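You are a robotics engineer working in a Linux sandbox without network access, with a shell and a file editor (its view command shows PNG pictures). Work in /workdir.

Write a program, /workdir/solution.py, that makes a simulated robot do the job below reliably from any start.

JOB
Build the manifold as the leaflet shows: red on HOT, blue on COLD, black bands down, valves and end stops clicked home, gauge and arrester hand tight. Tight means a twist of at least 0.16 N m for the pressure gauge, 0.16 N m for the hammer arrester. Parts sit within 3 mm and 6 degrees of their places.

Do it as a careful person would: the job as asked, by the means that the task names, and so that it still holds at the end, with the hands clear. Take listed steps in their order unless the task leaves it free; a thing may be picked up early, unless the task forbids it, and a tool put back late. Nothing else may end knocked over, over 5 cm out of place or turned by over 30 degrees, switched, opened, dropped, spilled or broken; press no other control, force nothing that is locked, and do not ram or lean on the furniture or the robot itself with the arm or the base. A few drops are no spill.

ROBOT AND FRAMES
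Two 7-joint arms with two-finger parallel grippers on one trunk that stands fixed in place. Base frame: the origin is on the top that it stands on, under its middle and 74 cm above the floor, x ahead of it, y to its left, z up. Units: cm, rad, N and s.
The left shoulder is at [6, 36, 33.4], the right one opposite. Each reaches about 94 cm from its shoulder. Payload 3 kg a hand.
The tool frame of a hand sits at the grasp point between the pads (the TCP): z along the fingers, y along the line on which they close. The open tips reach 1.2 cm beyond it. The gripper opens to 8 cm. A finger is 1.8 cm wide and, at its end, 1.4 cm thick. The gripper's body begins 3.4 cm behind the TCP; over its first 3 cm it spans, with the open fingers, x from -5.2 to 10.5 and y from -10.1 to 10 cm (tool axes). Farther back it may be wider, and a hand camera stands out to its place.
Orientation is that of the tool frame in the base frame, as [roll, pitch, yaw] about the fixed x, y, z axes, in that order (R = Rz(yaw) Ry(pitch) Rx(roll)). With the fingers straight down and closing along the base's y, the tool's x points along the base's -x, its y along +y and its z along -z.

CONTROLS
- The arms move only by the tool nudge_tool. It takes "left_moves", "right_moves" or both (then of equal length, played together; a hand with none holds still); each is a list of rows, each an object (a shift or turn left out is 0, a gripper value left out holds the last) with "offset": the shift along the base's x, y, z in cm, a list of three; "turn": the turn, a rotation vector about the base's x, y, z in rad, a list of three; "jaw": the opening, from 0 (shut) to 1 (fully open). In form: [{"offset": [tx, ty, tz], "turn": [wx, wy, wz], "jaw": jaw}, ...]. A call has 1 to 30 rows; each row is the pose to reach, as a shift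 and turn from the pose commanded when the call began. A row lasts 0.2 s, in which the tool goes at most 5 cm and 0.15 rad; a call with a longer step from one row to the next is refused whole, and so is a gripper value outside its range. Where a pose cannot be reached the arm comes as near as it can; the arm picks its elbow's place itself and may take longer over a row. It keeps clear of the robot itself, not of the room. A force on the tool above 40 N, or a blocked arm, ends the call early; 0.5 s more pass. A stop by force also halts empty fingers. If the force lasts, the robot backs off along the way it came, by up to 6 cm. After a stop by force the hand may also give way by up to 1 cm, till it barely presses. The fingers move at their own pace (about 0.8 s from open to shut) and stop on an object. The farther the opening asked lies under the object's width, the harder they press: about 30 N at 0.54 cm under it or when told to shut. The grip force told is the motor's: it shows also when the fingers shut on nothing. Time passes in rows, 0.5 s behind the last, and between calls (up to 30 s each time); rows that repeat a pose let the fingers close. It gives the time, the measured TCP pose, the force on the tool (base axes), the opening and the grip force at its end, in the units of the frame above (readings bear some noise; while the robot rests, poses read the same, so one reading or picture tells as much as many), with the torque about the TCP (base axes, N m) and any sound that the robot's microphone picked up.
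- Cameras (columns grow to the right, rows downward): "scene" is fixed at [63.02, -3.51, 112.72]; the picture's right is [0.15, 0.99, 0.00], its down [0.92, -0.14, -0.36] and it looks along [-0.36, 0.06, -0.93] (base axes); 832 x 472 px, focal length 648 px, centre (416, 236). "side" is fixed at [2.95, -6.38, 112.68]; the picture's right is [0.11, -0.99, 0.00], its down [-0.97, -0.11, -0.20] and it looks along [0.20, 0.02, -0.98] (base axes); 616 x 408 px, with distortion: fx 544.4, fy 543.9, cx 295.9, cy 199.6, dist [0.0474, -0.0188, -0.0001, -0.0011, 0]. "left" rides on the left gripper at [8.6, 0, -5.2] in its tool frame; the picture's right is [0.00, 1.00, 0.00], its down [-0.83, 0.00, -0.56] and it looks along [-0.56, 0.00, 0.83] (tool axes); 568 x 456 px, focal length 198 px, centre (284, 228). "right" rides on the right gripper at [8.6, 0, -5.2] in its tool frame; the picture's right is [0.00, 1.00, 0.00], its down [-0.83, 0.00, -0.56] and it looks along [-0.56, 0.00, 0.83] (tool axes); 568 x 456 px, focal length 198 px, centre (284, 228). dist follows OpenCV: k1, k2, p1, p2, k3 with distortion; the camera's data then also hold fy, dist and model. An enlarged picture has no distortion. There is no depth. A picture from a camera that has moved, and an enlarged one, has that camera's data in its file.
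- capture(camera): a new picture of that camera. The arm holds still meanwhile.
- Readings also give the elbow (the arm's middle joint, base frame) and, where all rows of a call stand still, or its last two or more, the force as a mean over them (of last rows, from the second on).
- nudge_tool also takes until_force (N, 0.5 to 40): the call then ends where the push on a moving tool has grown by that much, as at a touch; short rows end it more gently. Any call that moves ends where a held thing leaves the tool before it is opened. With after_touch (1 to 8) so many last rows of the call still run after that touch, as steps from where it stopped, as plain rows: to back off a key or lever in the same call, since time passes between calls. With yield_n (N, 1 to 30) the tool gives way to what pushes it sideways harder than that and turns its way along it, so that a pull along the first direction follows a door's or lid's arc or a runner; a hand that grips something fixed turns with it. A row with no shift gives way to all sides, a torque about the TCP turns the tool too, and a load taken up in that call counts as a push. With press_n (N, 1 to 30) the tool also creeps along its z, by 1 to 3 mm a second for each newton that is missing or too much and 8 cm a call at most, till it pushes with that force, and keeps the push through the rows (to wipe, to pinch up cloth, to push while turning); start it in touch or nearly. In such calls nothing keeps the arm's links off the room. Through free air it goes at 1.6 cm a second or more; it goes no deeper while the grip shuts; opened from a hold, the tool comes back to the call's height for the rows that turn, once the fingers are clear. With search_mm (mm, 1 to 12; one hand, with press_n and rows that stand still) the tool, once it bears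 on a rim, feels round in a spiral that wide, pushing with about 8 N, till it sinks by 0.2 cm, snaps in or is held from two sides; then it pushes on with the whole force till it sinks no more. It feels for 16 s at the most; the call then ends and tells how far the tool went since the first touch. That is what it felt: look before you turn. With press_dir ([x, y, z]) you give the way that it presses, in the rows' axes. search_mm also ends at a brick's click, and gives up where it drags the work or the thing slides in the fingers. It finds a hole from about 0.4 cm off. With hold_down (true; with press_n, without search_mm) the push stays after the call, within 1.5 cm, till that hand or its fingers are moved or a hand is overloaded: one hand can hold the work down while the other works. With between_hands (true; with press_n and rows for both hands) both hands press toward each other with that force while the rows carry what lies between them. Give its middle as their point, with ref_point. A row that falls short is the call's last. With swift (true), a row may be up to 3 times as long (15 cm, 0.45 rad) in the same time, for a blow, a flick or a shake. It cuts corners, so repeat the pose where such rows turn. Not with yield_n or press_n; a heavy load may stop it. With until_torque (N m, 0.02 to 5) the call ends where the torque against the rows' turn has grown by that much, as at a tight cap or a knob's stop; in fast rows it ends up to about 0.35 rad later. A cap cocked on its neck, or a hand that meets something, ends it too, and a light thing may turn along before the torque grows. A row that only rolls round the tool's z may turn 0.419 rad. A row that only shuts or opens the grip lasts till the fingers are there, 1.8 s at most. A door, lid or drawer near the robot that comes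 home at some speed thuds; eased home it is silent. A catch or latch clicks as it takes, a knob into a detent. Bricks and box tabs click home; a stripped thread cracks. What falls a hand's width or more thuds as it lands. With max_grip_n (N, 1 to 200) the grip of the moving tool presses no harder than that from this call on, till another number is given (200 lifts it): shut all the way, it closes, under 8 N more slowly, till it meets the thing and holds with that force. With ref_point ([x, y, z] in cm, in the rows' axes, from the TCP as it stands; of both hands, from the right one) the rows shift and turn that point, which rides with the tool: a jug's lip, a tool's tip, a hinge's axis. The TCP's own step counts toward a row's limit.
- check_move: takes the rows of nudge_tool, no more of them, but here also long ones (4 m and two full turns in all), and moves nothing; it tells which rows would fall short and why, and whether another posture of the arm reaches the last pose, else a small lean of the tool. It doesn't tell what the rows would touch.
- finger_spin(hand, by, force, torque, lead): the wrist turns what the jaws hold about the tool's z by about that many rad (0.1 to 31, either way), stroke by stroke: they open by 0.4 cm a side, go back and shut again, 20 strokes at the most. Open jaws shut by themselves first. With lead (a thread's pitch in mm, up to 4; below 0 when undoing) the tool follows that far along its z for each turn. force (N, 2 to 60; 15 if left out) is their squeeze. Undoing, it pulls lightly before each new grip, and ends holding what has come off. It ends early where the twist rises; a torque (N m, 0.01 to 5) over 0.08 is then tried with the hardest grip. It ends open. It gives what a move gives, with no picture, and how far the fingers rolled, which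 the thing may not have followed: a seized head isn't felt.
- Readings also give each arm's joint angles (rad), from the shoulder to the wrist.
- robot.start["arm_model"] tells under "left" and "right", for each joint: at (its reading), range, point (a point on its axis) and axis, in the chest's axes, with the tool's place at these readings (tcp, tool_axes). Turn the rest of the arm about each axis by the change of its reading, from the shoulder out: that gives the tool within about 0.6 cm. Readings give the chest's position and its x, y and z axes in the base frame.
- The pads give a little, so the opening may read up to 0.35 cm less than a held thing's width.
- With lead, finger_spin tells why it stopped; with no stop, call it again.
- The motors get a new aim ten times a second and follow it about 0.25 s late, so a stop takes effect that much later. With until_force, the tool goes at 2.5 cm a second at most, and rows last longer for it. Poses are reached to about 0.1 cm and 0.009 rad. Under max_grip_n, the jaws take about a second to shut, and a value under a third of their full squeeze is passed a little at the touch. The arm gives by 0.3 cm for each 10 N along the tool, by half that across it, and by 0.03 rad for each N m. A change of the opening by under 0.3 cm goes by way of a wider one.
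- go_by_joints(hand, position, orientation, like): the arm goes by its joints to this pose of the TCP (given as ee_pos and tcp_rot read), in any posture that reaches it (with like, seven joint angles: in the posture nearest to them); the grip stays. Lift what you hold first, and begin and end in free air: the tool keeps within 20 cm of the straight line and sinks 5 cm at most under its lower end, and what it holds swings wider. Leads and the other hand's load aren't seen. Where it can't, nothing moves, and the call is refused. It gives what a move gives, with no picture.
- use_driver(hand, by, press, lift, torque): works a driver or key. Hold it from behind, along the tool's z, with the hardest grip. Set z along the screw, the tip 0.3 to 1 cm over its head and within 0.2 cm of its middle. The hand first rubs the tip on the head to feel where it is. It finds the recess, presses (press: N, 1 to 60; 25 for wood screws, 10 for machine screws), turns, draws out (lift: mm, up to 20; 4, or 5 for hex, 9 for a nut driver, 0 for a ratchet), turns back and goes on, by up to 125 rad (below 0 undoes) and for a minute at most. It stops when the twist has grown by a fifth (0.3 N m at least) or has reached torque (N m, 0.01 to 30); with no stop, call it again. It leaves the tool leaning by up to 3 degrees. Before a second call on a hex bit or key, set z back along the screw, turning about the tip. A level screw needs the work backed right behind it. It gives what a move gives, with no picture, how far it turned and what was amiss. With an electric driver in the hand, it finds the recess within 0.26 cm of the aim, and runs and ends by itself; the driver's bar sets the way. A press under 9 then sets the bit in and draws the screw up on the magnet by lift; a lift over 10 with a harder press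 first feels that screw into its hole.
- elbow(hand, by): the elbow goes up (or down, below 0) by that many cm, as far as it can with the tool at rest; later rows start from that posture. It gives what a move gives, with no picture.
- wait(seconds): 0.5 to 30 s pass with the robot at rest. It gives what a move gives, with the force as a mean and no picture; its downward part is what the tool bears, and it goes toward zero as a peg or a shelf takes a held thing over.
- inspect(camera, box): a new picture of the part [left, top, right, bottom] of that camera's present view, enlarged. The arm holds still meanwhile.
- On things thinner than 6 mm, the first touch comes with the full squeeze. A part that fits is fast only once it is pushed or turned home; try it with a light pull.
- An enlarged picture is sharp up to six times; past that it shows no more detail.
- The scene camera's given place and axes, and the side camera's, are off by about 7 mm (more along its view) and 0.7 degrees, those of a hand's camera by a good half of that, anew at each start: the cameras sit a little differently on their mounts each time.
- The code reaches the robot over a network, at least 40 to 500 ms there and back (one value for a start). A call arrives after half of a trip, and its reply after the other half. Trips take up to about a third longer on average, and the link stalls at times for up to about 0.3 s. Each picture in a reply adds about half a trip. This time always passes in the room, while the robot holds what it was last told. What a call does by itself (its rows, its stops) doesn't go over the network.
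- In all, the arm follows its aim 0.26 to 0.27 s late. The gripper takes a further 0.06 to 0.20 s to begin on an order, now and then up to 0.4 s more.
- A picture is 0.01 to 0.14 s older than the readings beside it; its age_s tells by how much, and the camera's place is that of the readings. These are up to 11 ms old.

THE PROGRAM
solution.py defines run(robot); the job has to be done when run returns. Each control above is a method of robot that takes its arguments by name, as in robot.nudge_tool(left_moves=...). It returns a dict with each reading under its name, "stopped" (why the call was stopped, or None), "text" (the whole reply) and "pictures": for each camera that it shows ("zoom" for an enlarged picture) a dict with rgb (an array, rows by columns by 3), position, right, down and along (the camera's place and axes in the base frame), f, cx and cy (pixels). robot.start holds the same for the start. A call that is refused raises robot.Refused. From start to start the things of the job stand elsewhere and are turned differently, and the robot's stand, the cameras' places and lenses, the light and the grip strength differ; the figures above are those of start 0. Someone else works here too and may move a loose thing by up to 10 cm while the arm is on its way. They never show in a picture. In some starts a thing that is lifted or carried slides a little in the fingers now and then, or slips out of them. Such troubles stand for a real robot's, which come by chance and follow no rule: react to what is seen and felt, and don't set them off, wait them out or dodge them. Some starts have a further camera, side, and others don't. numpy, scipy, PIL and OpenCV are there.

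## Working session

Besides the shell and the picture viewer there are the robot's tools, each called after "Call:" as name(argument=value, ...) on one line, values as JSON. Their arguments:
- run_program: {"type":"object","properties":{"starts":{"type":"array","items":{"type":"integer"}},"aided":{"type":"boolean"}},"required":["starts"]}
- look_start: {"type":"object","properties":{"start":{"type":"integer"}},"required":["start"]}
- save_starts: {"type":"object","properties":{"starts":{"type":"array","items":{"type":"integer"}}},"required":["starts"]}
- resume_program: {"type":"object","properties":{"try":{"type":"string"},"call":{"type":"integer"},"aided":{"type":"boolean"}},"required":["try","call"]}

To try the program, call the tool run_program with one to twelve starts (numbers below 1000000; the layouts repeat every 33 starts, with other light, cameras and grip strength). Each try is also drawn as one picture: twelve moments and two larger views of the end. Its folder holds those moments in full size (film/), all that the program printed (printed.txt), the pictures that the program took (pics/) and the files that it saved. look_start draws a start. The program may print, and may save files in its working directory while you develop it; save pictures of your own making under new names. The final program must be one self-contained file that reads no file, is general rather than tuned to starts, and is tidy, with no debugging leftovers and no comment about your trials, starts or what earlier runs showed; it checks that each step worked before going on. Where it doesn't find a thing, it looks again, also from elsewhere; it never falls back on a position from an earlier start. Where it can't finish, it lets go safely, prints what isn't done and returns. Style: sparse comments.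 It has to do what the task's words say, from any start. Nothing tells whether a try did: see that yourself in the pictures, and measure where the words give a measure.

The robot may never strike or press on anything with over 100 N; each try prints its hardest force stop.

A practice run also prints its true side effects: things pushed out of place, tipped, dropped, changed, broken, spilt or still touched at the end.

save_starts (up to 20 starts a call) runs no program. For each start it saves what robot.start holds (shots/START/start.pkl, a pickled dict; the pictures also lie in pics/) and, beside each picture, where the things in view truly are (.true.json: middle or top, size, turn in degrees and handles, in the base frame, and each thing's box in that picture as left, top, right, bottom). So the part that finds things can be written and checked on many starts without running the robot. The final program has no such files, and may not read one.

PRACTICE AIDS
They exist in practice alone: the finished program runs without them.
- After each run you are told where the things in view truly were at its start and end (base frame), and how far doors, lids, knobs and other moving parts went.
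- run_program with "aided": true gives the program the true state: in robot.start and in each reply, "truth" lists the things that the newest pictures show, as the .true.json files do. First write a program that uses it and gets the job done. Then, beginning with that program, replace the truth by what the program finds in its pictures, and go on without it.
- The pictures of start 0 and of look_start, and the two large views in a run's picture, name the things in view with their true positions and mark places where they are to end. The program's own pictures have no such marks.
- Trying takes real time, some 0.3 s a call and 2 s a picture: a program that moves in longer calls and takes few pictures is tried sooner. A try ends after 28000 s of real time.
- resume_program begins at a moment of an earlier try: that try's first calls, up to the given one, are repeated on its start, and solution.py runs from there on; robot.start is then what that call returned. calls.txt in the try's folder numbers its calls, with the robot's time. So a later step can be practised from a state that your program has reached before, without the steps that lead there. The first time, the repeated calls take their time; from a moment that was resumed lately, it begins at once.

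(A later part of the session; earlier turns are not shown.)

```bash
cd /workdir && cat src/f_plan.py && cat src/a_head.py
```

```text
# ---------------------------------------------------------------- choosing grasps


@dataclass(frozen=True)
class Grip:
    """How a shape is held: the tool's height on it, the stretch fit for the pads, its width there,
    the tilt that it rights itself from, and the height of a shoulder that the pads must stay over."""
    height: float
    stretch: tuple
    width: float
    tilt: float = 0.0
    shoulder: float = -9.0


GRIPS = {GAUGE: Grip(4.3, (3.1, 5.3), 4.95), ARRESTER: Grip(7.5, (2.6, 9.2), 2.75), VALVE: Grip(5.4, (4.2, 5.75), 2.36, 0.08, 4.15),
         RISER: Grip(5.9, (0.1, 7.7), 1.25), STOP: Grip(1.75, (0.3, 2.3), 2.25, 0.33)}
YAWS, LEANS = np.arange(72) * np.pi / 36, np.arange(-7, 8) * 0.15
DIRECT, STAND_UP, SHIFT = range(3)
SPARE, FIRM = 1.3, 0.5


@dataclass(eq=False)
class Grasp:
    cost: float
    arm: Arm
    part: Part
    p: np.ndarray
    R: np.ndarray
    opening: float


def sweep_costs(arm, bench, p, R, widths):
    """Infinite where the hand cannot go in along its fingers to these poses, and dearer where it is a close thing."""
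    cost, points = arm.strain(p, R), hand_points(*widths)
    for back in (0, 0.7, 1.5, 3, 5, STANDOFF, 12):
        free = np.isfinite(cost)
        there = (p - back * R[:, :, 2])[free], R[free]
        cost[free] += np.where(np.minimum(bench.room(points, *there), arm.wrist_room(bench, *there)) > 0.12, 0, np.inf)
    free = np.isfinite(cost)
    margin = arm.margin(points, p[free], R[free])
    cost[free] += 1.5 * ramp(-bench.room(points, p[free], R[free], wide=True), -0.6, 1.0)
    cost[free] += np.where(margin > -0.4, 8 * ramp(-margin, -0.3, 0.4), np.inf)
    return cost


def viewpoints(arm, target, bench, eyes, count):
    """Tool poses that look down on the target, each from as new a side as can be; eyes gathers the camera's places."""
    x, y, z, yaw, lean = every(np.arange(-16, 17, 4), np.arange(-16, 17, 4), max(target[2], 12) + np.array([12, 16]), YAWS[::4], [0, 0.45])
    p, R = target * [1, 1, 0] + np.stack([x, y, z], -1), tool(yaw, lean)
    eye = p + R @ LENS_PLACE
    sight = np.einsum("ni,nij->nj", unit(target - eye), R @ LENS_AXES)
    cost = 4 * arm.strain(p, R) + 9 * ramp(-p[:, 0], -20, -10) + 8 * np.hypot(sight[:, 0], sight[:, 1] + 0.3) + 0.1 * np.linalg.norm(target - eye, axis=1)
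    points, order = hand_points(8.0)[::3], np.argsort(cost)[:500]
    p, R, eye, cost = p[order], R[order], eye[order], cost[order]
    cost[(np.minimum(bench.room(points, p, R, wide=True), arm.margin(points, p, R)) < 2) | (arm.wrist_room(bench, p, R) < 2)] = np.inf
    for _ in range(count):
        crowding = sum(np.exp(-((eye - other) ** 2).sum(1) / 200) for other in eyes)
        k = np.argmin(cost + 5 * crowding + 0.15 * np.linalg.norm(rotvec(R @ arm.R.T), axis=1))
        if np.isfinite(cost[k]):
            eyes.append(eye[k])
            yield p[k], R[k]


def upright_lean(axis):
    """The tool's lean at which a part with this axis (in the tool's frame) stands upright."""
    return np.arctan2(axis[..., 0], -axis[..., 2])


def seat_costs(arm, goal, bench):
    """What it costs to put a part in its place, by the tool's lean and its yaw from the goal's x axis."""
    lean, yaw = every(LEANS, YAWS)
    grip, R = GRIPS[goal.shape], tool(yaw + bearing(goal.R[:, 0]), lean)
    cost = sweep_costs(arm, bench, np.tile(goal.at(grip.height), (len(R), 1)), R, [grip.width + SPARE])
    cost += np.where(lean > 0, 2, 5) * np.abs(lean) + 4 * (goal.shape in THREADED) * (lean != 0)
    return with_leeway(cost.reshape(len(LEANS), -1), goal.shape)


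def with_leeway(cost, shape):
    """The cost by yaw, with room to either side, and for a thread room to turn it clockwise."""
    return np.max([np.roll(cost, k, -1) for k in range(-1, 7 if shape in THREADED else 2)], 0)


def pad_contact(grip, foot, axis):
    """How long a stretch of the part lies between the pads, from its foot and axis in the tool's frame."""
    ends = (np.array([[-0.8, -0.7], [0.8, 1.1]]) - foot[..., None, ::2]) / (axis[..., None, ::2] + 1e-9)
    return np.minimum(ends.max(-2).min(-1), grip.stretch[1]) - np.maximum(ends.min(-2).max(-1), grip.stretch[0])


def hand_choices(arm, part, plain):
    """Yaws and leans of the tool, shifts of the part from the middle of the pads, and heights on it that are worth a try."""
    axis, out = part.R[:, 2], (part.p - arm.shoulder) * [1, 1, 0]
    height = GRIPS[part.shape].height
    if abs(axis[2]) < 0.9:
        leans = np.arange(-12, 22) / 20
        if plain:
            return every(bearing(axis) + [0, np.pi], leans, [0, -0.3, -0.6], 0, [0, 0.35], height)
        heights = height - np.array([0, 1.5, 3, 4]) if part.shape in (RISER, ARRESTER) else height
        return every(bearing(axis) + np.add.outer([0, np.pi], [0, -0.2, 0.2]), leans, np.arange(-3, 3) / 4, [0, -0.6, 0.6, -1.2, 1.2, -2.2, 2.2],
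                     [0, 0.35, 0.7, 1.0], heights)
    if axis[2] < 0:
        height = 3.9 if part.shape is GAUGE else 0.8
    if plain:
        return every(YAWS, LEANS[4:], 0, 0, [0, 0.35], height)
    if np.linalg.norm(out) < 14:
        return every(bearing(out) + np.arange(-7, 8) / 8, np.arange(17, 27) / 25, np.arange(-4, 3) / 4, np.arange(-4, 5) * 0.55, np.arange(6) / 4, height)
    return every(YAWS, LEANS[4:], [0, -0.5, 0.5], [0, -1.2, 1.2, -2.2, 2.2], [0, 0.35, 0.7], height)


def grasps(arm, part, bench, seating, plain=True, worst=SHIFT):
    """The arm's grasps of a part, roughly the cheapest first."""
    grip, axis = GRIPS[part.shape], part.R[:, 2]
    if not np.isfinite(arm.strain(part.p + UP * 10, tool(YAWS[::6]))).any() and arm.side * part.p[1] < 0:
        return
    yaw, lean, x, y, z, height = hand_choices(arm, part, plain)
    R, centre = tool(yaw, lean), np.stack([x, y, z], -1)
    held_axis = axis @ R
    if axis[2] > -0.9:
        height = np.maximum(height, grip.shoulder + 1.2 * np.abs(held_axis[:, 2]) + 0.9 * np.abs(held_axis[:, 0]))
    height = height[:, None]
    p = part.p + axis * height - np.einsum("nij,nj->ni", R, centre)
    opening = grip.width + SPARE + 2 * np.abs(y)
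    contact = pad_contact(grip, centre - held_axis * height, held_axis)
    low, high, r = part.shape.stack[:, :3].T
    rear = (z[:, None] + held_axis[:, 2:] * (np.r_[low, high] - height) - np.sqrt(1.0001 - held_axis[:, 2:] ** 2) * np.r_[r, r]).min(1)

    upright = upright_lean(held_axis)
    row = np.rint((upright + 0.045 * np.sign(upright) - LEANS[0]) / 0.15).astype(int)
    handle = bearing(np.einsum("nij,nj->ni", tool(0 * yaw, upright), part.R[:, 0] @ R))
    padded = np.pad(seating, ((1, 1), (0, 0)), constant_values=np.inf)
    row, column = (row + 1).clip(0, len(padded) - 1), np.rint(-handle / YAWS[1]).astype(int) % len(YAWS)
    seat_cost = padded[row, column] if part.shape is VALVE else padded.min(1)[row]

    standing = upright - np.clip(upright, -grip.tilt, grip.tilt)
    corners = np.array([[0.9, 1.2], [-0.9, 1.2], [10.8, -3.4], [-5.3, -3.4]])
    depth = (np.cos(standing)[:, None] * corners[:, 1] - np.sin(standing)[:, None] * corners[:, 0]).max(1)
    stands = (np.abs(standing) < 1.0) & ((p - part.p) @ axis > depth + 0.2)
    kind = np.where(np.isfinite(seat_cost) & (contact > FIRM + 0.25), DIRECT, np.where(stands, STAND_UP, SHIFT))
    cost = np.where(kind == DIRECT, seat_cost, 8 * kind + 2 * np.abs(standing)) + np.abs(lean)
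    cost += 3 * np.abs(y) + np.abs(x) + 1.5 * z + 4 * ramp(-contact, -1.4, -0.3) + 15 * np.abs(held_axis[:, 1])

    order = np.flatnonzero((kind <= worst) & (contact > 0.35) & (rear > -3.2) & (opening <= 8.1) & np.isfinite(arm.strain(p, R)))
    corners = np.concatenate(hand_boxes(grip.width))
    order = order[(bench.room(corners, p[order], R[order]) > 0.12) & (arm.margin(corners, p[order], R[order]) > -0.4)]
    order = order[np.argsort(cost[order] + arm.strain(p[order], R[order]) + 8 * ramp(-arm.margin(corners, p[order], R[order]), -0.3, 0.4))]
    for start in range(0, len(order), 300):
        batch = order[start:start + 300]
        for wide in np.unique(opening[batch]):
            some = batch[opening[batch] == wide]
            cost[some] += sweep_costs(arm, bench, p[some], R[some], np.arange(wide, grip.width - 0.1, -SPARE))
        for k in batch[np.argsort(cost[batch])]:
            if np.isfinite(cost[k]):
                yield Grasp(cost[k], arm, part, p[k], R[k], opening[k])


def resting_places(arm, bench, board):
    """Tool poses that set the held part down in the open, upright if it can be, and how the part then rests."""
    held, grip = arm.held, GRIPS[arm.held.shape]
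    openness = sum(ndi.distance_transform_edt(np.isclose(bench.bare, level), bench.CELL) for level in (0, MAT_TOP))
    to_things = ndi.distance_transform_edt(bench.bare < 2, bench.CELL)
    spots = board.at(plane(TABLE[0] + [4, 8, 0], TABLE[-1] - 3, 2.0, 0.0).reshape(-1, 3))
    spots = spots[(np.linalg.norm((spots - arm.shoulder)[:, :2], axis=1) > 17) & (bench.height(openness, spots) > held.shape.radius + 0.8)]
    spots[:, 2] = bench.height(bench.bare, spots)
    standing = upright_lean(held.R[:, 2])
    for goal in (0.0, np.copysign(np.pi / 2, standing)):
        slack = max(grip.tilt, 0.3 * bool(goal))
        leans = np.unique([standing - goal - np.clip(standing - goal, -s, s) for s in np.linspace(0, slack, 4)])
        leans = leans[np.abs(leans) < 1.1]
        if not len(leans):
            continue
        k, yaw, lean = every(np.arange(len(spots)), YAWS[::3], leans)
        R, octant = tool(yaw, lean) @ swing(held.R[:, 2], unit(held.R[:, 2] * [1, 0, 1])), yaw // (np.pi / 4)
        p = spots[k] - R @ (held.middle if goal else held.p)
        p[:, 2] = spots[k, 2] - (R[:len(leans), 2] @ np.concatenate(held.hulls()).T).min(1)[np.arange(len(k)) % len(leans)]
        covered = spots[k] + np.linspace(-0.5, 0.5, 5)[:, None, None] * heading(yaw) * held.shape.length * bool(goal)
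        edge = bench.height(openness, covered).min(0)
        cost = (3 * np.abs(standing - goal - lean) + 0.02 * np.linalg.norm(p - arm.p, axis=1) - spots[k, 2]
                - 0.3 * np.minimum(bench.height(to_things, spots[k]), 10) - 0.3 * np.minimum(edge, 5))
        order = np.flatnonzero((edge > held.shape.radius + 0.8) & np.isfinite(arm.strain(p, R)))
        order = order[bench.room(np.concatenate(hand_boxes(grip.width)), p[order], R[order]) > 0.12]
        order = order[np.argsort(cost[order] + arm.strain(p[order], R[order]))]
        order = order[np.sort(np.unique(8 * k[order] + octant[order], return_index=True)[1])]
        for batch in np.array_split(order, len(order) // 50 + 1):
            cost[batch] += sweep_costs(arm, bench, p[batch], R[batch], [grip.width, grip.width + SPARE])
            batch = batch[np.argsort(cost[batch])]
            for n in batch[np.sort(np.unique(octant[batch], return_index=True)[1])]:
                if np.isfinite(cost[n]):
                    part = held.carried(p[n], R[n])
                    axis = unit(part.R[:, 2] * [1, 1, 0]) if goal else UP
                    foot = spots[k[n]] + (UP * held.shape.radius - axis * held.shape.length / 2) * bool(goal)
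                    yield p[n], R[n], replace(part, p=foot, R=swing(part.R[:, 2], axis) @ part.R)


"""Builds the push-fit sink manifold with two arms, guided by the hand cameras. Units: cm, rad, N."""
from contextlib import suppress
from dataclasses import dataclass, replace
from functools import cache, cached_property
from heapq import merge
from itertools import islice, product

import cv2
import numpy as np
from scipy import ndimage as ndi
from scipy.optimize import least_squares
from scipy.spatial.transform import Rotation as Rot

UP = np.array([0.0, 0.0, 1.0])


def unit(v):
    v = np.asarray(v, float)
    return v / (np.linalg.norm(v, axis=-1, keepdims=True) + 1e-12)


def turn(vector):
    return Rot.from_rotvec(vector).as_matrix()


def rotvec(matrix):
    return Rot.from_matrix(matrix).as_rotvec()


def wrap(angle):
    return (angle + np.pi) % (2 * np.pi) - np.pi


def heading(angle):
    return np.stack([np.cos(angle), np.sin(angle), np.zeros_like(angle, float)], -1)


def bearing(v):
    return np.arctan2(v[..., 1], v[..., 0])


def frame(z, x):
    """Axes with the given z, and x as near the given one as it can be."""
    z = unit(z)
    y = unit(np.cross(z, x))
    return np.stack([np.cross(y, z), y, z], -1)


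def swing(a, b):
    """The shortest turn from one direction to another."""
    return turn(unit(np.cross(a, b)) * np.arctan2(np.linalg.norm(np.cross(a, b)), a @ b))


def every(*values):
    """All combinations, as one array for each argument."""
    return [axis.ravel() for axis in np.meshgrid(*values, indexing="ij")]


def box(low, high, grow=0.0):
    return np.array(list(product(*zip(np.subtract(low, grow), np.add(high, grow)))))


def tool(yaw, lean=0.0):
    """Fingers down, the camera looking towards yaw; a positive lean lifts the camera."""
    return turn(np.multiply.outer(yaw, UP)) @ np.diag([-1.0, 1.0, -1.0]) @ turn(np.multiply.outer(lean, [0, 1, 0]))
```

```bash
cd /workdir && sed -n 1,310p src/g_job.py
```

```text
# ---------------------------------------------------------------- the job

# The height of each part's foot when it is home, and how deep it has then gone in.
HOME = {GAUGE: (7.1, 1.1), ARRESTER: (7.1, 1.1), VALVE: (7.68, 2.2), RISER: (11.85, 1.83), STOP: (17.85, 1.8)}
PUSH = {VALVE: 32, RISER: 8, STOP: 22}
TWIST, HOVER = 0.24, 2.0
ZONES = [(-22, -18), (-8, -30), (10, -26), (17, -3), (13, 32), (-6, 33)]


@dataclass(eq=False)
class Seat:
    """A place in the manifold, and the part that sits there."""
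    name: str
    goal: Part
    below: "Seat" = None
    part: Part = None
    fast: bool = False
    surveys: int = 0

    def takes(self, part):
        return part.shape is self.goal.shape and part.colour == self.goal.colour

    def aim(self):
        """The goal, moved over the mouth of the part below as that really stands."""
        if not (self.below and self.below.part):
            return self.goal
        return self.goal.shifted((self.below.part.top - self.goal.p) * [1, 1, 0])

    def gap(self, part):
        """How far the part's foot is over its home."""
        return part.p[2] - self.goal.p[2]

    def error(self):
        """How far the part is off its place sideways or turned; 1 is the most that is allowed."""
        if self.goal.shape in THREADED:
            return 0.0
        offset = self.part.top - self.goal.top if self.below else self.part.middle - self.goal.middle
        return max(np.hypot(*offset[:2]) / 0.3, np.linalg.norm(rotvec(self.part.R @ self.goal.R.T)) / np.radians(6))


def leaflet_steps(board):
    """The seats in the leaflet's order. The valves' handles point away from the HOT side."""
    def seat(shape, x, y, colour=None, below=None):
        goal = Part(shape, board.at([x, y, HOME[shape][0]]), turn(UP * (board.yaw + np.pi)), colour)
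        number = "" if shape in THREADED else f" {round(2 - y / 7)}"
        return Seat(f"{shape.name}{number} on {'HOT' if x == HOT else 'COLD'}", goal, below)

    outlets = [(x, y, colour) for x, colour in ((HOT, RED), (COLD, BLUE)) for y in STUBS[2::-1, 1]]
    valves = [seat(VALVE, *outlet) for outlet in outlets]
    risers = [seat(RISER, *outlet, valve) for outlet, valve in zip(outlets, valves)]
    stops = [seat(STOP, x, y, None, riser) for (x, y, _), riser in zip(outlets, risers)]
    return [[seat(GAUGE, COLD, PORT_Y), seat(ARRESTER, HOT, PORT_Y)], valves[:3], valves[3:], risers[:3], risers[3:], stops]


class Job:
    def __init__(self, robot):
        self.robot, self.arms = robot, [Arm(robot, "left"), Arm(robot, "right")]
        self.arm, self.board, self.ground = self.arms[0], None, None
        self.fixed, self.barred = [box([-20, -76, 0], [100, 76, 25])], None
        self.steps, self.loose, self.eyes, self.tried = [], [], [], []
        self.doubt, self.taken = None, None

    @property
    def seats(self):
        return [seat for step in self.steps for seat in step]

    def things(self, without=()):
        return [part for part in self.loose + [seat.part for seat in self.seats if seat.part] if part not in without]

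    def bench(self, without=(), extra=()):
        return Bench(TRUNK + self.fixed + all_hulls(self.things(without) + list(extra)))

    def seat_bench(self, seat):
        return self.bench([other.part for other in self.seats if np.linalg.norm((other.goal.p - seat.goal.p)[:2]) < 1])

    def occluders(self, part):
        near = [other for other in self.things([part]) + self.board.fittings() if np.linalg.norm((other.middle - part.middle)[:2]) < 20]
        return all_hulls([other for other in near if other.shape not in (STUB, RISER) or other.top[2] > part.middle[2] + 1], 0.1)

    # -------- getting about

    def park(self, arm):
        away = np.linalg.norm(arm.p - arm.rest) > 3
        if away:
            self.go(arm.rest, tool(0.0), arm=arm)
        if arm.contortion > (0.4 if away else 1.0):
            arm.unwind()

    def use(self, arm):
        self.arm = arm
        self.park(self.arms[arm is self.arms[0]])
        if arm.contortion > 1.0:
            self.park(arm)

    def way(self, arm, p, R, back=0):
        """Legs to a point that far behind the pose, from where the arm can go on to it and get up and away again; else None."""
        clear = p - STANDOFF * R[:, 2]
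        for berth, legs in arm.routes(p + back, R, self.bench()):
            onward = [(p, R), (clear, R), (arm.outside(np.r_[clear[:2], max(clear[2], 27)], R, berth, clear), R)]
            if arm.can_follow(legs + onward * bool(np.any(back))):
                return legs
        return None

    def go(self, p, R, opening=None, arm=None):
        arm = arm or self.arm
        arm.follow(self.way(arm, p, R) or next(arm.routes(p, R, self.bench()))[1], opening)

    def let_go(self, opening=None):
        arm = self.arm
        arm.held = None
        arm.jaws(opening or arm.width + SPARE)
        arm.move(arm.p - STANDOFF * arm.R[:, 2], pace=2.0)

    # -------- looking

    def look_at(self, target, half, count):
        """Views from several sides, by the hand in use unless the place is on the other one's side or it finds no way."""
        arms, views = sorted(self.arms, key=lambda arm: -arm.side * target[1] - 24 * (arm is self.arm)), []
        for arm in arms * 2:
            self.use(arm)
            for p, R in viewpoints(arm, target, self.bench(), self.eyes, count + 2):
                if legs := self.way(arm, p, R):
                    arm.follow(legs, 8.0)
                    views.append(arm.look(target, half))
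                if len(views) == count:
                    self.eyes = self.eyes[-16:]
                    return views
        raise Setback("the place cannot be seen")

    def find_jig(self):
        """Finds the board, calibrates both cameras on it, and returns the views taken."""
        for arm in self.arms:
            self.park(arm)
        for arm, x in product(self.arms, (36, 48)):
            self.use(arm)
            self.go(np.array([x, 0.0, 32]), tool(-0.3 * arm.side), 8.0)
            views = [arm.look()]
            arm.camera.wood = np.median(chroma(views[0].rgb[60:260, 140:420]).reshape(-1, 2), 0)
            board = find_board(views[0])
            if board:
                self.fixed = [box([-20, -76, 0], [100, 76, 12]), board.at(box([22, -60, 0], [60, 60, 25]))]
                views += self.stub_views(arm, board) + self.stub_views(self.arms[arm is self.arms[0]], board)
                if calibrate(views[1:], board):
                    views[0].settle()
                    self.board, self.steps = board, leaflet_steps(board)
                    return views
        raise Stuck("the board was not found")

    def stub_views(self, arm, board):
        self.use(arm)
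        views = []
        for roll, aside, z, lean in ((0.8, 6, 22, 0), (2.1, -6, 21, 0), (-0.3, 0, 16, 0), (-0.8, 0, 20, 0.5), (-2.1, 6, 22, 0)):
            yaw = bearing(board.p - arm.shoulder) + arm.side * (roll - np.pi / 4)
            self.go(board.p + (1.5 + 8 * lean) * heading(yaw) + aside * heading(yaw + np.pi / 2) + UP * z, tool(yaw, lean), 8.0)
            views.append(arm.look())
        return views

    def survey(self, views=()):
        """Looks over the whole table for the leaflet and the loose parts."""
        board, views = self.board, list(views)
        for zone in sorted((board.at([*zone, 3]) for zone in ZONES), key=lambda zone: -self.arm.side * zone[1]):
            views += self.look_at(zone, 19, 2)
        if not self.ground:
            furniture = find_leaflet(views, board) + [board.at(hull) for hull in TRAY]
            woodwork = [board.at(hull) for hull in (MAT, *WOODWORK)]
            self.fixed = furniture + woodwork + all_hulls(board.fittings())
            self.ground, self.barred = Bench(woodwork), Bench(furniture + TRUNK)
        self.search(views, board.p, 60)

    def search(self, views, centre, radius):
        """Finds anew the loose parts within that far of the centre."""
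        self.loose = [part for part in self.loose if np.linalg.norm((part.middle - centre)[:2]) > radius]
        search = Search(views, self.board.hulls() + all_hulls(self.things(), 0.2), self.ground)
        table = self.board.at(TABLE + np.sign(TABLE) * [8, 3, 0])
        seeds = search.seeds(np.maximum(centre - radius - 3, table.min(0)), np.minimum(centre + radius + 3, table.max(0)))
        seeds = [seed for seed in seeds if np.linalg.norm((seed - centre)[:2]) < radius + 3 and self.barred.height(self.barred.bare, seed) < 3.5
                 and all(np.linalg.norm((seed - arm.shoulder)[:2]) > 8.5 for arm in self.arms)]
        for part in search.parts(seeds, {seat.goal.shape for seat in self.seats if not seat.part}):
            if part.gaps(self.ground)[0] < 1.0 and all(np.linalg.norm(part.middle - other.middle) > 1.5 for other in self.things()):
                self.loose.append(grounded(part))

    def missing(self):
        empty = [seat for seat in self.seats if not seat.part]
        return [seat for seat in empty if sum(seat.takes(part) for part in self.loose) < sum(seat.takes(other.goal) for other in empty)]

    def look_again(self, seat):
        """Backs away from the place where something went wrong and finds out how things stand there."""
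        place, self.doubt = self.doubt, None
        self.let_go(min(self.arm.width + 2.5, 8))
        if np.linalg.norm((place - seat.goal.p)[:2]) < 4:
            self.inspect([seat])
        if not seat.part:
            place = np.r_[place[:2], 2]
            self.search(self.look_at(place, 15, 3), place, 14)
            if self.missing():
                self.survey()

    def confirm(self, part, views):
        """The part's pose from close by."""
        others = self.occluders(part)
        give = (0.5, 0.5, 0.03, 0.015, 0.015, 0.015) if part.standing else (0.5, 0.5, 0.2, 0.1, 0.1, 0.2)
        fit = refine(part, views, others, self.ground, give, reach=0.5)
        if fit.match < 0.45 or np.linalg.norm(fit.middle - part.middle) > 0.6:
            raise Setback(f"the {part.shape.name} is not where it was", part.middle)
        if part.shape in (RISER, STOP) and part in self.loose and np.diff(likeness([fit, fit.reversed()], views, others)[1]) > 0.35:
            self.loose[self.loose.index(part)] = fit.reversed()
            raise Setback(f"the {part.shape.name} is the other way round")
        return true_handle(fit, views, others, self.ground)

    def check_hold(self):
        """Measures how the part sits in the fingers, since it may have slid down."""
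        arm, part = self.arm, self.arm.load
        view, others = arm.look(part.middle - UP * 0.5, part.shape.length / 2 + 1.7), self.occluders(part)
        axes = frame(arm.R @ (arm.R[2] * [1, 0, 1]), np.cross(arm.R[:, 1], UP))
        fits = [refine(part.shifted(-slide * axes[:, 2]), [view], others, self.ground, (0.08, 0.03, 0.3, 0.005, 0.05, 0.005), axes)
                for slide in (0, 0.6, 1.2, 1.8)]
        agreement, contrast = likeness(fits, [view], others)
        scores = [fit.match - np.abs((fit.middle - part.middle) @ axes) @ [2, 0, 0.1] for fit in fits] + agreement + 0.3 * contrast
        fit = fits[np.argmax(scores)]
        if fit.match > 0.4:
            arm.held = true_handle(fit, [view], others, self.ground).within(arm.p, arm.R)
        return fit.match > 0.4

    def track(self, views, pairs=()):
        """Follows the board, which slides easily, by its bare stubs and by pairs of expected and seen points."""
        arm, pairs = self.arm, list(pairs)
        stubs = [seat.goal.at(STUB_TOP - seat.goal.p[2]) for seat in self.seats if seat.goal.shape is VALVE and not seat.part]
        hulls = all_hulls(self.things() + ([arm.load] if arm.held else []), 0.5)
        for view in views:
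            hidden = view.cover([hull for hull in hulls if hull[:, 2].max() > STUB_TOP]).view(np.uint8)
            found = [(stub, stub_centre(view, stub, 1.2)) for stub in stubs if not sample(hidden, view.project(stub))]
            pairs += [(stub, view.onto(uv, STUB_TOP)) for stub, uv in found if uv is not None]
        if not pairs:
            return
        expected, seen = np.array(pairs).transpose(1, 0, 2) - self.board.p

        def misfit(x):
            return np.r_[np.ravel((expected @ turn(UP * x[2]).T - seen)[:, :2] + x[:2]), 0.2 * x[:2], 4 * x[2]]

        fit = least_squares(misfit, np.r_[np.median(seen - expected, 0)[:2], 0], loss="soft_l1", f_scale=0.04)
        if views and (np.hypot(*fit.fun[:-3].reshape(-1, 2).T) < 0.15).sum() < 2 and np.abs(seen - expected).max() > 0.3:
            return
        R = turn(UP * fit.x[2])
        p = self.board.p + np.r_[fit.x[:2], 0] - R @ self.board.p
        for seat in self.seats:
            seat.goal, seat.part = seat.goal.carried(p, R), seat.part and seat.part.carried(p, R)

    def inspect(self, seats):
        """Measures what sits in these seats."""
        middle = np.mean([seat.goal.middle for seat in seats], 0)
        views = self.look_at(middle, 4 + max(np.linalg.norm(seat.goal.p - middle) for seat in seats), 3)
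        self.track(views)
        fits = {}
        for seat in seats:
            aim, others = seat.aim(), self.occluders(seat.part or seat.aim())
            fit = replace(aim, match=0.0)
            for shift in (*np.outer([0, 0.7, 1.4], UP), *0.7 * heading(YAWS[::12]), *1.4 * heading(YAWS[::8])):
                if fit.match < 0.7:
                    other = refine(aim.shifted(shift), views, others, self.ground, (0.2, 0.2, 0.5, 0.05, 0.05, 0.01))
                    fit = max(fit, other, key=lambda fit: fit.match - (0.3 if seat.fast else 0.08) * np.linalg.norm(fit.p - aim.p))
            fits[seat] = true_handle(dress(fit, views), views, others, self.ground) if fit.match > 0.4 else None
        valves = [(seat.goal.at(1.5), fit.at(1.5)) for seat, fit in fits.items() if fit and seat.fast and fit.shape is VALVE]
        if len(valves) > 2:
            self.track([], valves)
        for seat, fit in fits.items():
            home = fit is not None and seat.gap(fit) < 0.35
            if seat.fast and not home and len(seats) > 1:
                self.inspect([seat])
            else:
                seat.part, seat.fast = fit, seat.fast and home

    # -------- handling

    def seatings(self, seat):
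        bench = self.seat_bench(seat)
        return {arm: seat_costs(arm, seat.goal, bench) for arm in self.arms}

    def options(self, parts, seatings, benches):
        """Grasps of these parts by either arm, the cheapest first; awkward ones only once the plain ones are used up."""
        def ranked(part, arm, plain):
            for grasp in grasps(arm, part, benches[part], seatings[arm], plain):
                failed = [other for other in self.tried if other.arm is arm and np.linalg.norm(other.part.middle - part.middle) < 1.0]
                if not any(np.linalg.norm(other.p - grasp.p) < 0.8 and np.linalg.norm(other.R - grasp.R) < 0.3 for other in failed):
                    yield replace(grasp, cost=grasp.cost + len(failed) + 0.3 * (arm is not self.arm))

        def both(plain):
            return [ranked(part, arm, plain) for part in parts for arm in self.arms]

        for grasp in merge(*both(True), key=lambda grasp: grasp.cost):
            if grasp.cost > 7:
                break
            yield grasp
        yield from merge(*both(True), *both(False), key=lambda grasp: grasp.cost)

    def choose(self, parts, seat):
        for grasp in islice(self.options(parts, self.seatings(seat), {part: self.bench([part]) for part in parts}), 40):
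            self.use(grasp.arm)
            if abs(self.arm.width - grasp.opening) > 0.4:
                self.arm.jaws(grasp.opening)
            if self.way(self.arm, grasp.p, grasp.R, -STANDOFF * grasp.R[:, 2]):
                return grasp
            self.tried.append(grasp)
        return None

    def take_hold(self, grasp):
        """Looks, goes in along the fingers, looks once more and grips."""
        arm, part, grip = grasp.arm, grasp.part, GRIPS[grasp.part.shape]
        hold, half = part.within(grasp.p, grasp.R), part.shape.length / 2 + 1.5
        self.tried.append(grasp)
        self.go(grasp.p - STANDOFF * grasp.R[:, 2], grasp.R, grasp.opening)
```

```bash
cd /workdir && sed -n 311,600p src/g_job.py
```

```text
        views = [arm.look(part.middle, half)]
        p, R = self.confirm(part, views).tool_for(hold)
        arm.move(p - 0.8 * STANDOFF * R[:, 2], R, rest=1)
        if arm.move(p - 0.7 * R[:, 2], R, pace=0.5, rest=2, until_force=4) and arm.move(p, R, pace=0.2, rest=2, until_force=4):
            arm.home_in(p, R, 0.1)
        if np.linalg.norm(arm.p - p) > 0.7:
            raise Setback(f"the hand did not get to the {part.shape.name}", part.middle)
        views.append(arm.look(part.middle, half))
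        hold = self.confirm(part, views).within(arm.p, arm.R)
        arm.jaws(grip.width)
        arm.jaws(0)
        if not -0.5 < arm.width - grip.width < 0.7:
            raise Setback(f"the fingers missed the {part.shape.name}", part.middle)
        arm.held = replace(hold, p=hold.p * [1, 0, 1], R=swing(hold.R[:, 2], unit(hold.R[:, 2] * [1, 0, 1])) @ hold.R)
        self.tried.remove(grasp)

    def pick(self, grasp):
        self.take_hold(grasp)
        self.loose.remove(grasp.part)
        self.taken = grasp.part
        self.arm.move(self.arm.outside(self.arm.p + UP * 3, self.arm.R, 15), pace=1.0, rest=1)

    def set_down(self, seat):
        """Puts the held part where it can be taken better, or else back where it was."""
        arm, seatings = self.arm, self.seatings(seat)
        later = self.bench(extra=[other.goal for other in self.seats[:self.seats.index(seat)]])
        places = []
        for p, R, part in islice(resting_places(arm, self.bench(), self.board), 200):
            cost = min((grasp.cost for hand in self.arms for grasp in islice(grasps(hand, part, later, seatings[hand]), 1)), default=40)
            places.append((cost + 0.02 * len(places), p, R, part))
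            if len(places) >= 6 and min(place[0] for place in places) < 4 + 0.07 * len(places):
                break
        places = [place[1:] for place in sorted(places, key=lambda place: place[0])[:10]]
        p, R, part = next((place for place in places if self.way(arm, *place[:2], UP * HOVER)), (*self.taken.tool_for(arm.held), self.taken))
        aim = arm.held.carried(p, R)
        self.go(p + UP * HOVER, R)
        self.check_hold()
        arm.lower(*aim.tool_for(arm.held), 0.6, 0.8)
        arm.unload()
        self.loose.append(part)
        self.let_go()

    def insert(self, seat):
        """Carries the held part to its seat and gets it caught there; tells whether that worked, or None if it is not held for that."""
        arm, shape, aim = self.arm, seat.goal.shape, seat.aim()
        grip, depth = GRIPS[shape], HOME[shape][1]
        spins = turn(np.outer([0.0] if shape is VALVE else YAWS, UP))
        R = spins @ aim.R @ arm.held.R.T
        cost = with_leeway(sweep_costs(arm, self.seat_bench(seat), aim.p - R @ arm.held.p, R, [grip.width + SPARE]), shape)

        def pose(spin, rise=0.0):
            return replace(seat.aim(), R=spin @ seat.goal.R).shifted(UP * rise).tool_for(arm.held)

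        def fit_to_insert():
            return abs(upright_lean(arm.held.R[:, 2])) < 1.12 and pad_contact(grip, arm.held.p, arm.held.R[:, 2]) > FIRM

        choices = [spins[k] for k in np.argsort(cost)[:24:3] if np.isfinite(cost[k]) and fit_to_insert()]
        spin = next((spin for spin in choices if self.way(arm, *pose(spin), UP * (depth + HOVER))), None)
        if spin is None:
            return None
        self.go(*pose(spin, depth + HOVER))
        for rim in (depth - 0.25, depth - 0.7):
            if not seat.below:
                self.track([arm.look()])
            if not (self.check_hold() and fit_to_insert()):
                break
            arm.heard = ""
            if not arm.lower(*pose(spin, rim), depth + 0.4 - rim, 0.45):
                arm.press(3)
                if seat.gap(arm.load) > rim:
                    arm.press(9, rest=10, search_mm=3.5)
            if seat.gap(arm.load) < depth - 0.25 and self.catch(seat):
                return True
            arm.move(arm.p + UP * (depth + 0.4 - seat.gap(arm.load)), pace=0.3)
            arm.move(*pose(spin, depth + HOVER), pace=1.0, rest=2)
        return False

    def catch(self, seat):
        return self.start_thread() if seat.goal.shape in THREADED else self.press_home(seat)

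    def press_home(self, seat):
        """Pushes in short steps, giving way to the side so that nothing jams or ends up crooked."""
        arm, shape = self.arm, seat.goal.shape
        for _ in range(30):
            push = arm.force - arm.zero
            if seat.fast or "snap" in arm.heard or push[2] > PUSH[shape] or seat.gap(arm.load) < -1.0:
                break
            arm.move(arm.p + np.clip(0.015 * push, -0.1, 0.1) * [1, 1, 0] - UP * 0.2, rest=2)
        bottomed = push[2] > PUSH[shape] and -0.9 < seat.gap(arm.load) < 0.5
        arm.unload()
        return seat.fast or "snap" in arm.heard or bottomed and (shape is not VALVE or arm.is_caught(0.68))

    def start_thread(self):
        """Turns the part under a light push till its thread takes."""
        arm, roll = self.arm, turn(-0.35 * UP)
        for _ in range(3):
            arm.press(3)
            arm.press(3, arm.load.p + roll @ (arm.p - arm.load.p), roll @ arm.R, rest=2)
            if arm.is_caught():
                return True
        return False

    def screw_home(self, seat):
        """Spins a started part tight; one that is held askew is only let go, to be taken anew."""
        arm, hold = self.arm, self.arm.held
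        seat.part, opening = arm.load, arm.width + SPARE
        arm.unload()
        if np.abs(hold.R[0, 2]) < 0.04 and abs(hold.at(GRIPS[hold.shape].height)[0]) < 0.15:
            arm.held, centre, middle = None, arm.p, arm.R
            for _ in range(9):
                arm.read(self.robot.finger_spin(hand=arm.name, by=2 * np.pi, lead=1.4, torque=0.08))
                if "no room" in arm.stopped:
                    arm.move(R=middle)
                elif "nothing" in arm.stopped:
                    break
                elif arm.stopped and self.tighten():
                    self.track([], [(seat.goal.p, arm.p)] * bool(np.linalg.norm((arm.p - seat.goal.p)[:2]) > 0.4))
                    seat.part, seat.fast = seat.goal, True
                    break
                arm.move(arm.p + np.clip(centre - arm.p, -0.2, 0.2) * [1, 1, 0])
        self.let_go(opening)

    def tighten(self):
        """Twists on in small steps; tells whether the part then holds against a steady twist."""
        arm, twists = self.arm, [0.0, 0.0]
        arm.move(R=turn(UP * max(-1.8 - arm.posture(arm.p, arm.R)[1], 0)) @ arm.R)
        arm.jaws(0)
        while len(twists) < 30 and min(twists[-2:]) < TWIST:
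            arm.move(R=turn(-UP * np.interp(twists[-1], [0.17, TWIST], [0.025, 0.006])) @ arm.R, rest=2)
            twists.append(abs(arm.moment[2]))
        arm.jaws(arm.width + SPARE)
        return min(twists[-2:]) >= TWIST

    def set_straight(self, part, aim):
        """Brings the gripped part in line with the aim. A valve creeps round in the pads meanwhile, so its handle is watched."""
        arm = self.arm
        for _ in range(7):
            off = rotvec(arm.load.R @ aim.R.T)[2]
            stage = replace(aim, R=turn(UP * (off - np.clip(off, -0.1, 0.1))) @ aim.R)
            if not arm.move(*stage.tool_for(arm.held), pace=0.1, rest=2, until_force=25) or part.shape is not VALVE:
                break
            seen = true_handle(arm.load, [arm.look(part.middle, 5)], self.occluders(part), self.ground)
            arm.held = seen.within(arm.p, arm.R)
            if abs(rotvec(seen.R @ aim.R.T)[2]) < 0.025:
                break

    def grip_in_seat(self, seat):
        """Takes hold of a part that is in its seat but not yet right, sets it straight and gets it caught, or else lifts it out."""
        arm, part, aim = self.arm, seat.part, seat.goal if seat.fast else seat.aim()
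        grip, bench = GRIPS[part.shape], self.seat_bench(seat)
        if part.shape is not VALVE:
            part.R = frame(part.R[:, 2], aim.R[:, 0])
        R = tool(*every(YAWS, 0.0 if part.shape in THREADED else LEANS[5:12]))
        now = R if part.shape in THREADED else part.R @ aim.R.T @ R
        p = np.tile(part.at(grip.height + 0.2 * (part.shape is VALVE)), (len(R), 1))
        cost = sum(sweep_costs(arm, bench, p, axes, [grip.width + SPARE]) for axes in (R, now)) + 3 * np.abs(R[:, 2, 0])
        for k in np.argsort(cost)[:60:3]:
            if np.isfinite(cost[k]) and self.way(arm, p[k], now[k], -STANDOFF * now[k, :, 2]):
                break
        else:
            self.use(self.arms[arm is self.arms[0]])
            raise Setback(f"the {arm.name} hand cannot get at the {seat.name}")
        self.take_hold(Grasp(cost[k], arm, part, p[k], now[k], grip.width + SPARE))
        arm.zero, arm.heard = np.zeros(3), ""
        self.set_straight(part, aim.shifted(UP * seat.gap(part)))
        if part.shape in THREADED and arm.is_caught() or self.catch(seat):
            return True
        seat.part, seat.fast = None, False
        arm.move(arm.p + UP * (HOME[part.shape][1] + 1), pace=0.3)
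        return False

    # -------- the leaflet

    def persist(self, action, seat):
        """Repeats the action as long as it asks for another go or meets with a setback, which is cleared up first."""
        for _ in range(14):
            try:
                if self.arm.held:
                    self.set_down(seat)
                if self.doubt is not None:
                    self.look_again(seat)
                if not action(seat):
                    return
            except Setback as setback:
                print(f"{seat.name}: {setback}")
                self.doubt = setback.place
        raise Stuck(f"too much went wrong with the {seat.name}")

    def fit(self, seat):
        if seat.below and not seat.below.fast:
            self.persist(self.fit, seat.below)
            self.inspect([seat.below])
        elif seat.part:
            self.make_fast(seat, self.grip_in_seat(seat))
        elif grasp := self.choose([part for part in self.loose if seat.takes(part)], seat):
            self.pick(grasp)
            self.make_fast(seat, self.insert(seat))
        elif seat.surveys < 3:
            seat.surveys += 1
            self.tried.clear()
            self.inspect([seat])
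            self.survey()
        else:
            raise Stuck(f"no {seat.goal.shape.name} is in sight and in reach")
        return not seat.fast

    def make_fast(self, seat, caught):
        """Finishes with a part that is caught in its seat; any other is put down for a new try."""
        if not caught:
            self.set_down(seat)
            if caught is not None:
                self.inspect([seat.below] if seat.below else [other for other in self.seats if other.part or other is seat])
        elif seat.goal.shape in THREADED:
            self.screw_home(seat)
            if not seat.fast:
                self.inspect([seat])
        else:
            seat.part, seat.fast = seat.aim(), True
            self.let_go()

    def bring_out(self, seat):
        """Moves into the open, while there is still room, an end stop that the finished columns would shut in."""
        columns = [other.goal for step in self.steps[:-1] for other in step]
        seatings, stops = self.seatings(seat), [part for part in self.loose if seat.takes(part)]
        for part in stops:
            later = self.bench([other for other in self.loose if other is part or other not in stops], columns)
            cost = min((grasp.cost for grasp in islice(self.options([part], seatings, {part: later}), 1)), default=99)
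            grasp = self.choose([part], seat) if cost > 12 else None
            if grasp and grasp.cost < cost - 3:
                self.pick(grasp)
                return True
        return False

    def build(self):
        self.survey(self.find_jig())
        if self.missing():
            self.survey()
        with suppress(Stuck):
            self.persist(self.bring_out, self.steps[-1][0])
        for step in self.steps:
            todo = step
            for limit in (0.8, 0.9, 1.0, np.inf, np.inf):
                for seat in todo:
                    self.persist(self.fit, seat)
                self.persist(lambda _: self.inspect(step), step[0])
                todo = [seat for seat in step if not seat.fast or seat.error() > limit]
                if not todo:
                    break
            else:
                raise Stuck(f"the {todo[0].name} does not stay in its place")

    def finish(self):
        """Puts down whatever is still held and takes the hands away."""
        for _ in range(3):
            try:
                if self.arm.held:
                    self.set_down(self.steps[-1][0])
                elif self.doubt is not None:
                    self.let_go()
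                for arm in self.arms:
                    self.park(arm)
                return
            except Setback as setback:
                print(setback)
                self.doubt = None
                if self.arm.held:
                    self.arm.move(self.arm.p * [1, 1, 0], pace=0.5, until_force=3)
                self.let_go()


def grounded(part):
    """The part, put on the table, the mat or the woodwork if it stands that close to one."""
    lowest = min(part.p[2], part.top[2])
    gap = min((level - lowest for level in (0, MAT_TOP, 2.8)), key=abs)
    return part.shifted(UP * gap) if part.standing and abs(gap) < 0.45 else part


def run(robot):
    job = Job(robot)
    for stage in (job.build, job.finish):
        try:
            stage()
        except (Setback, Stuck, robot.Refused) as trouble:
            print(f"Stopped: {trouble}")
    undone = [seat.name for seat in job.seats if not seat.fast or seat.error() > 1] if job.steps else ["the whole manifold"]
    print(f"Not done: {', '.join(undone)}" if undone else "The manifold is built.")
```

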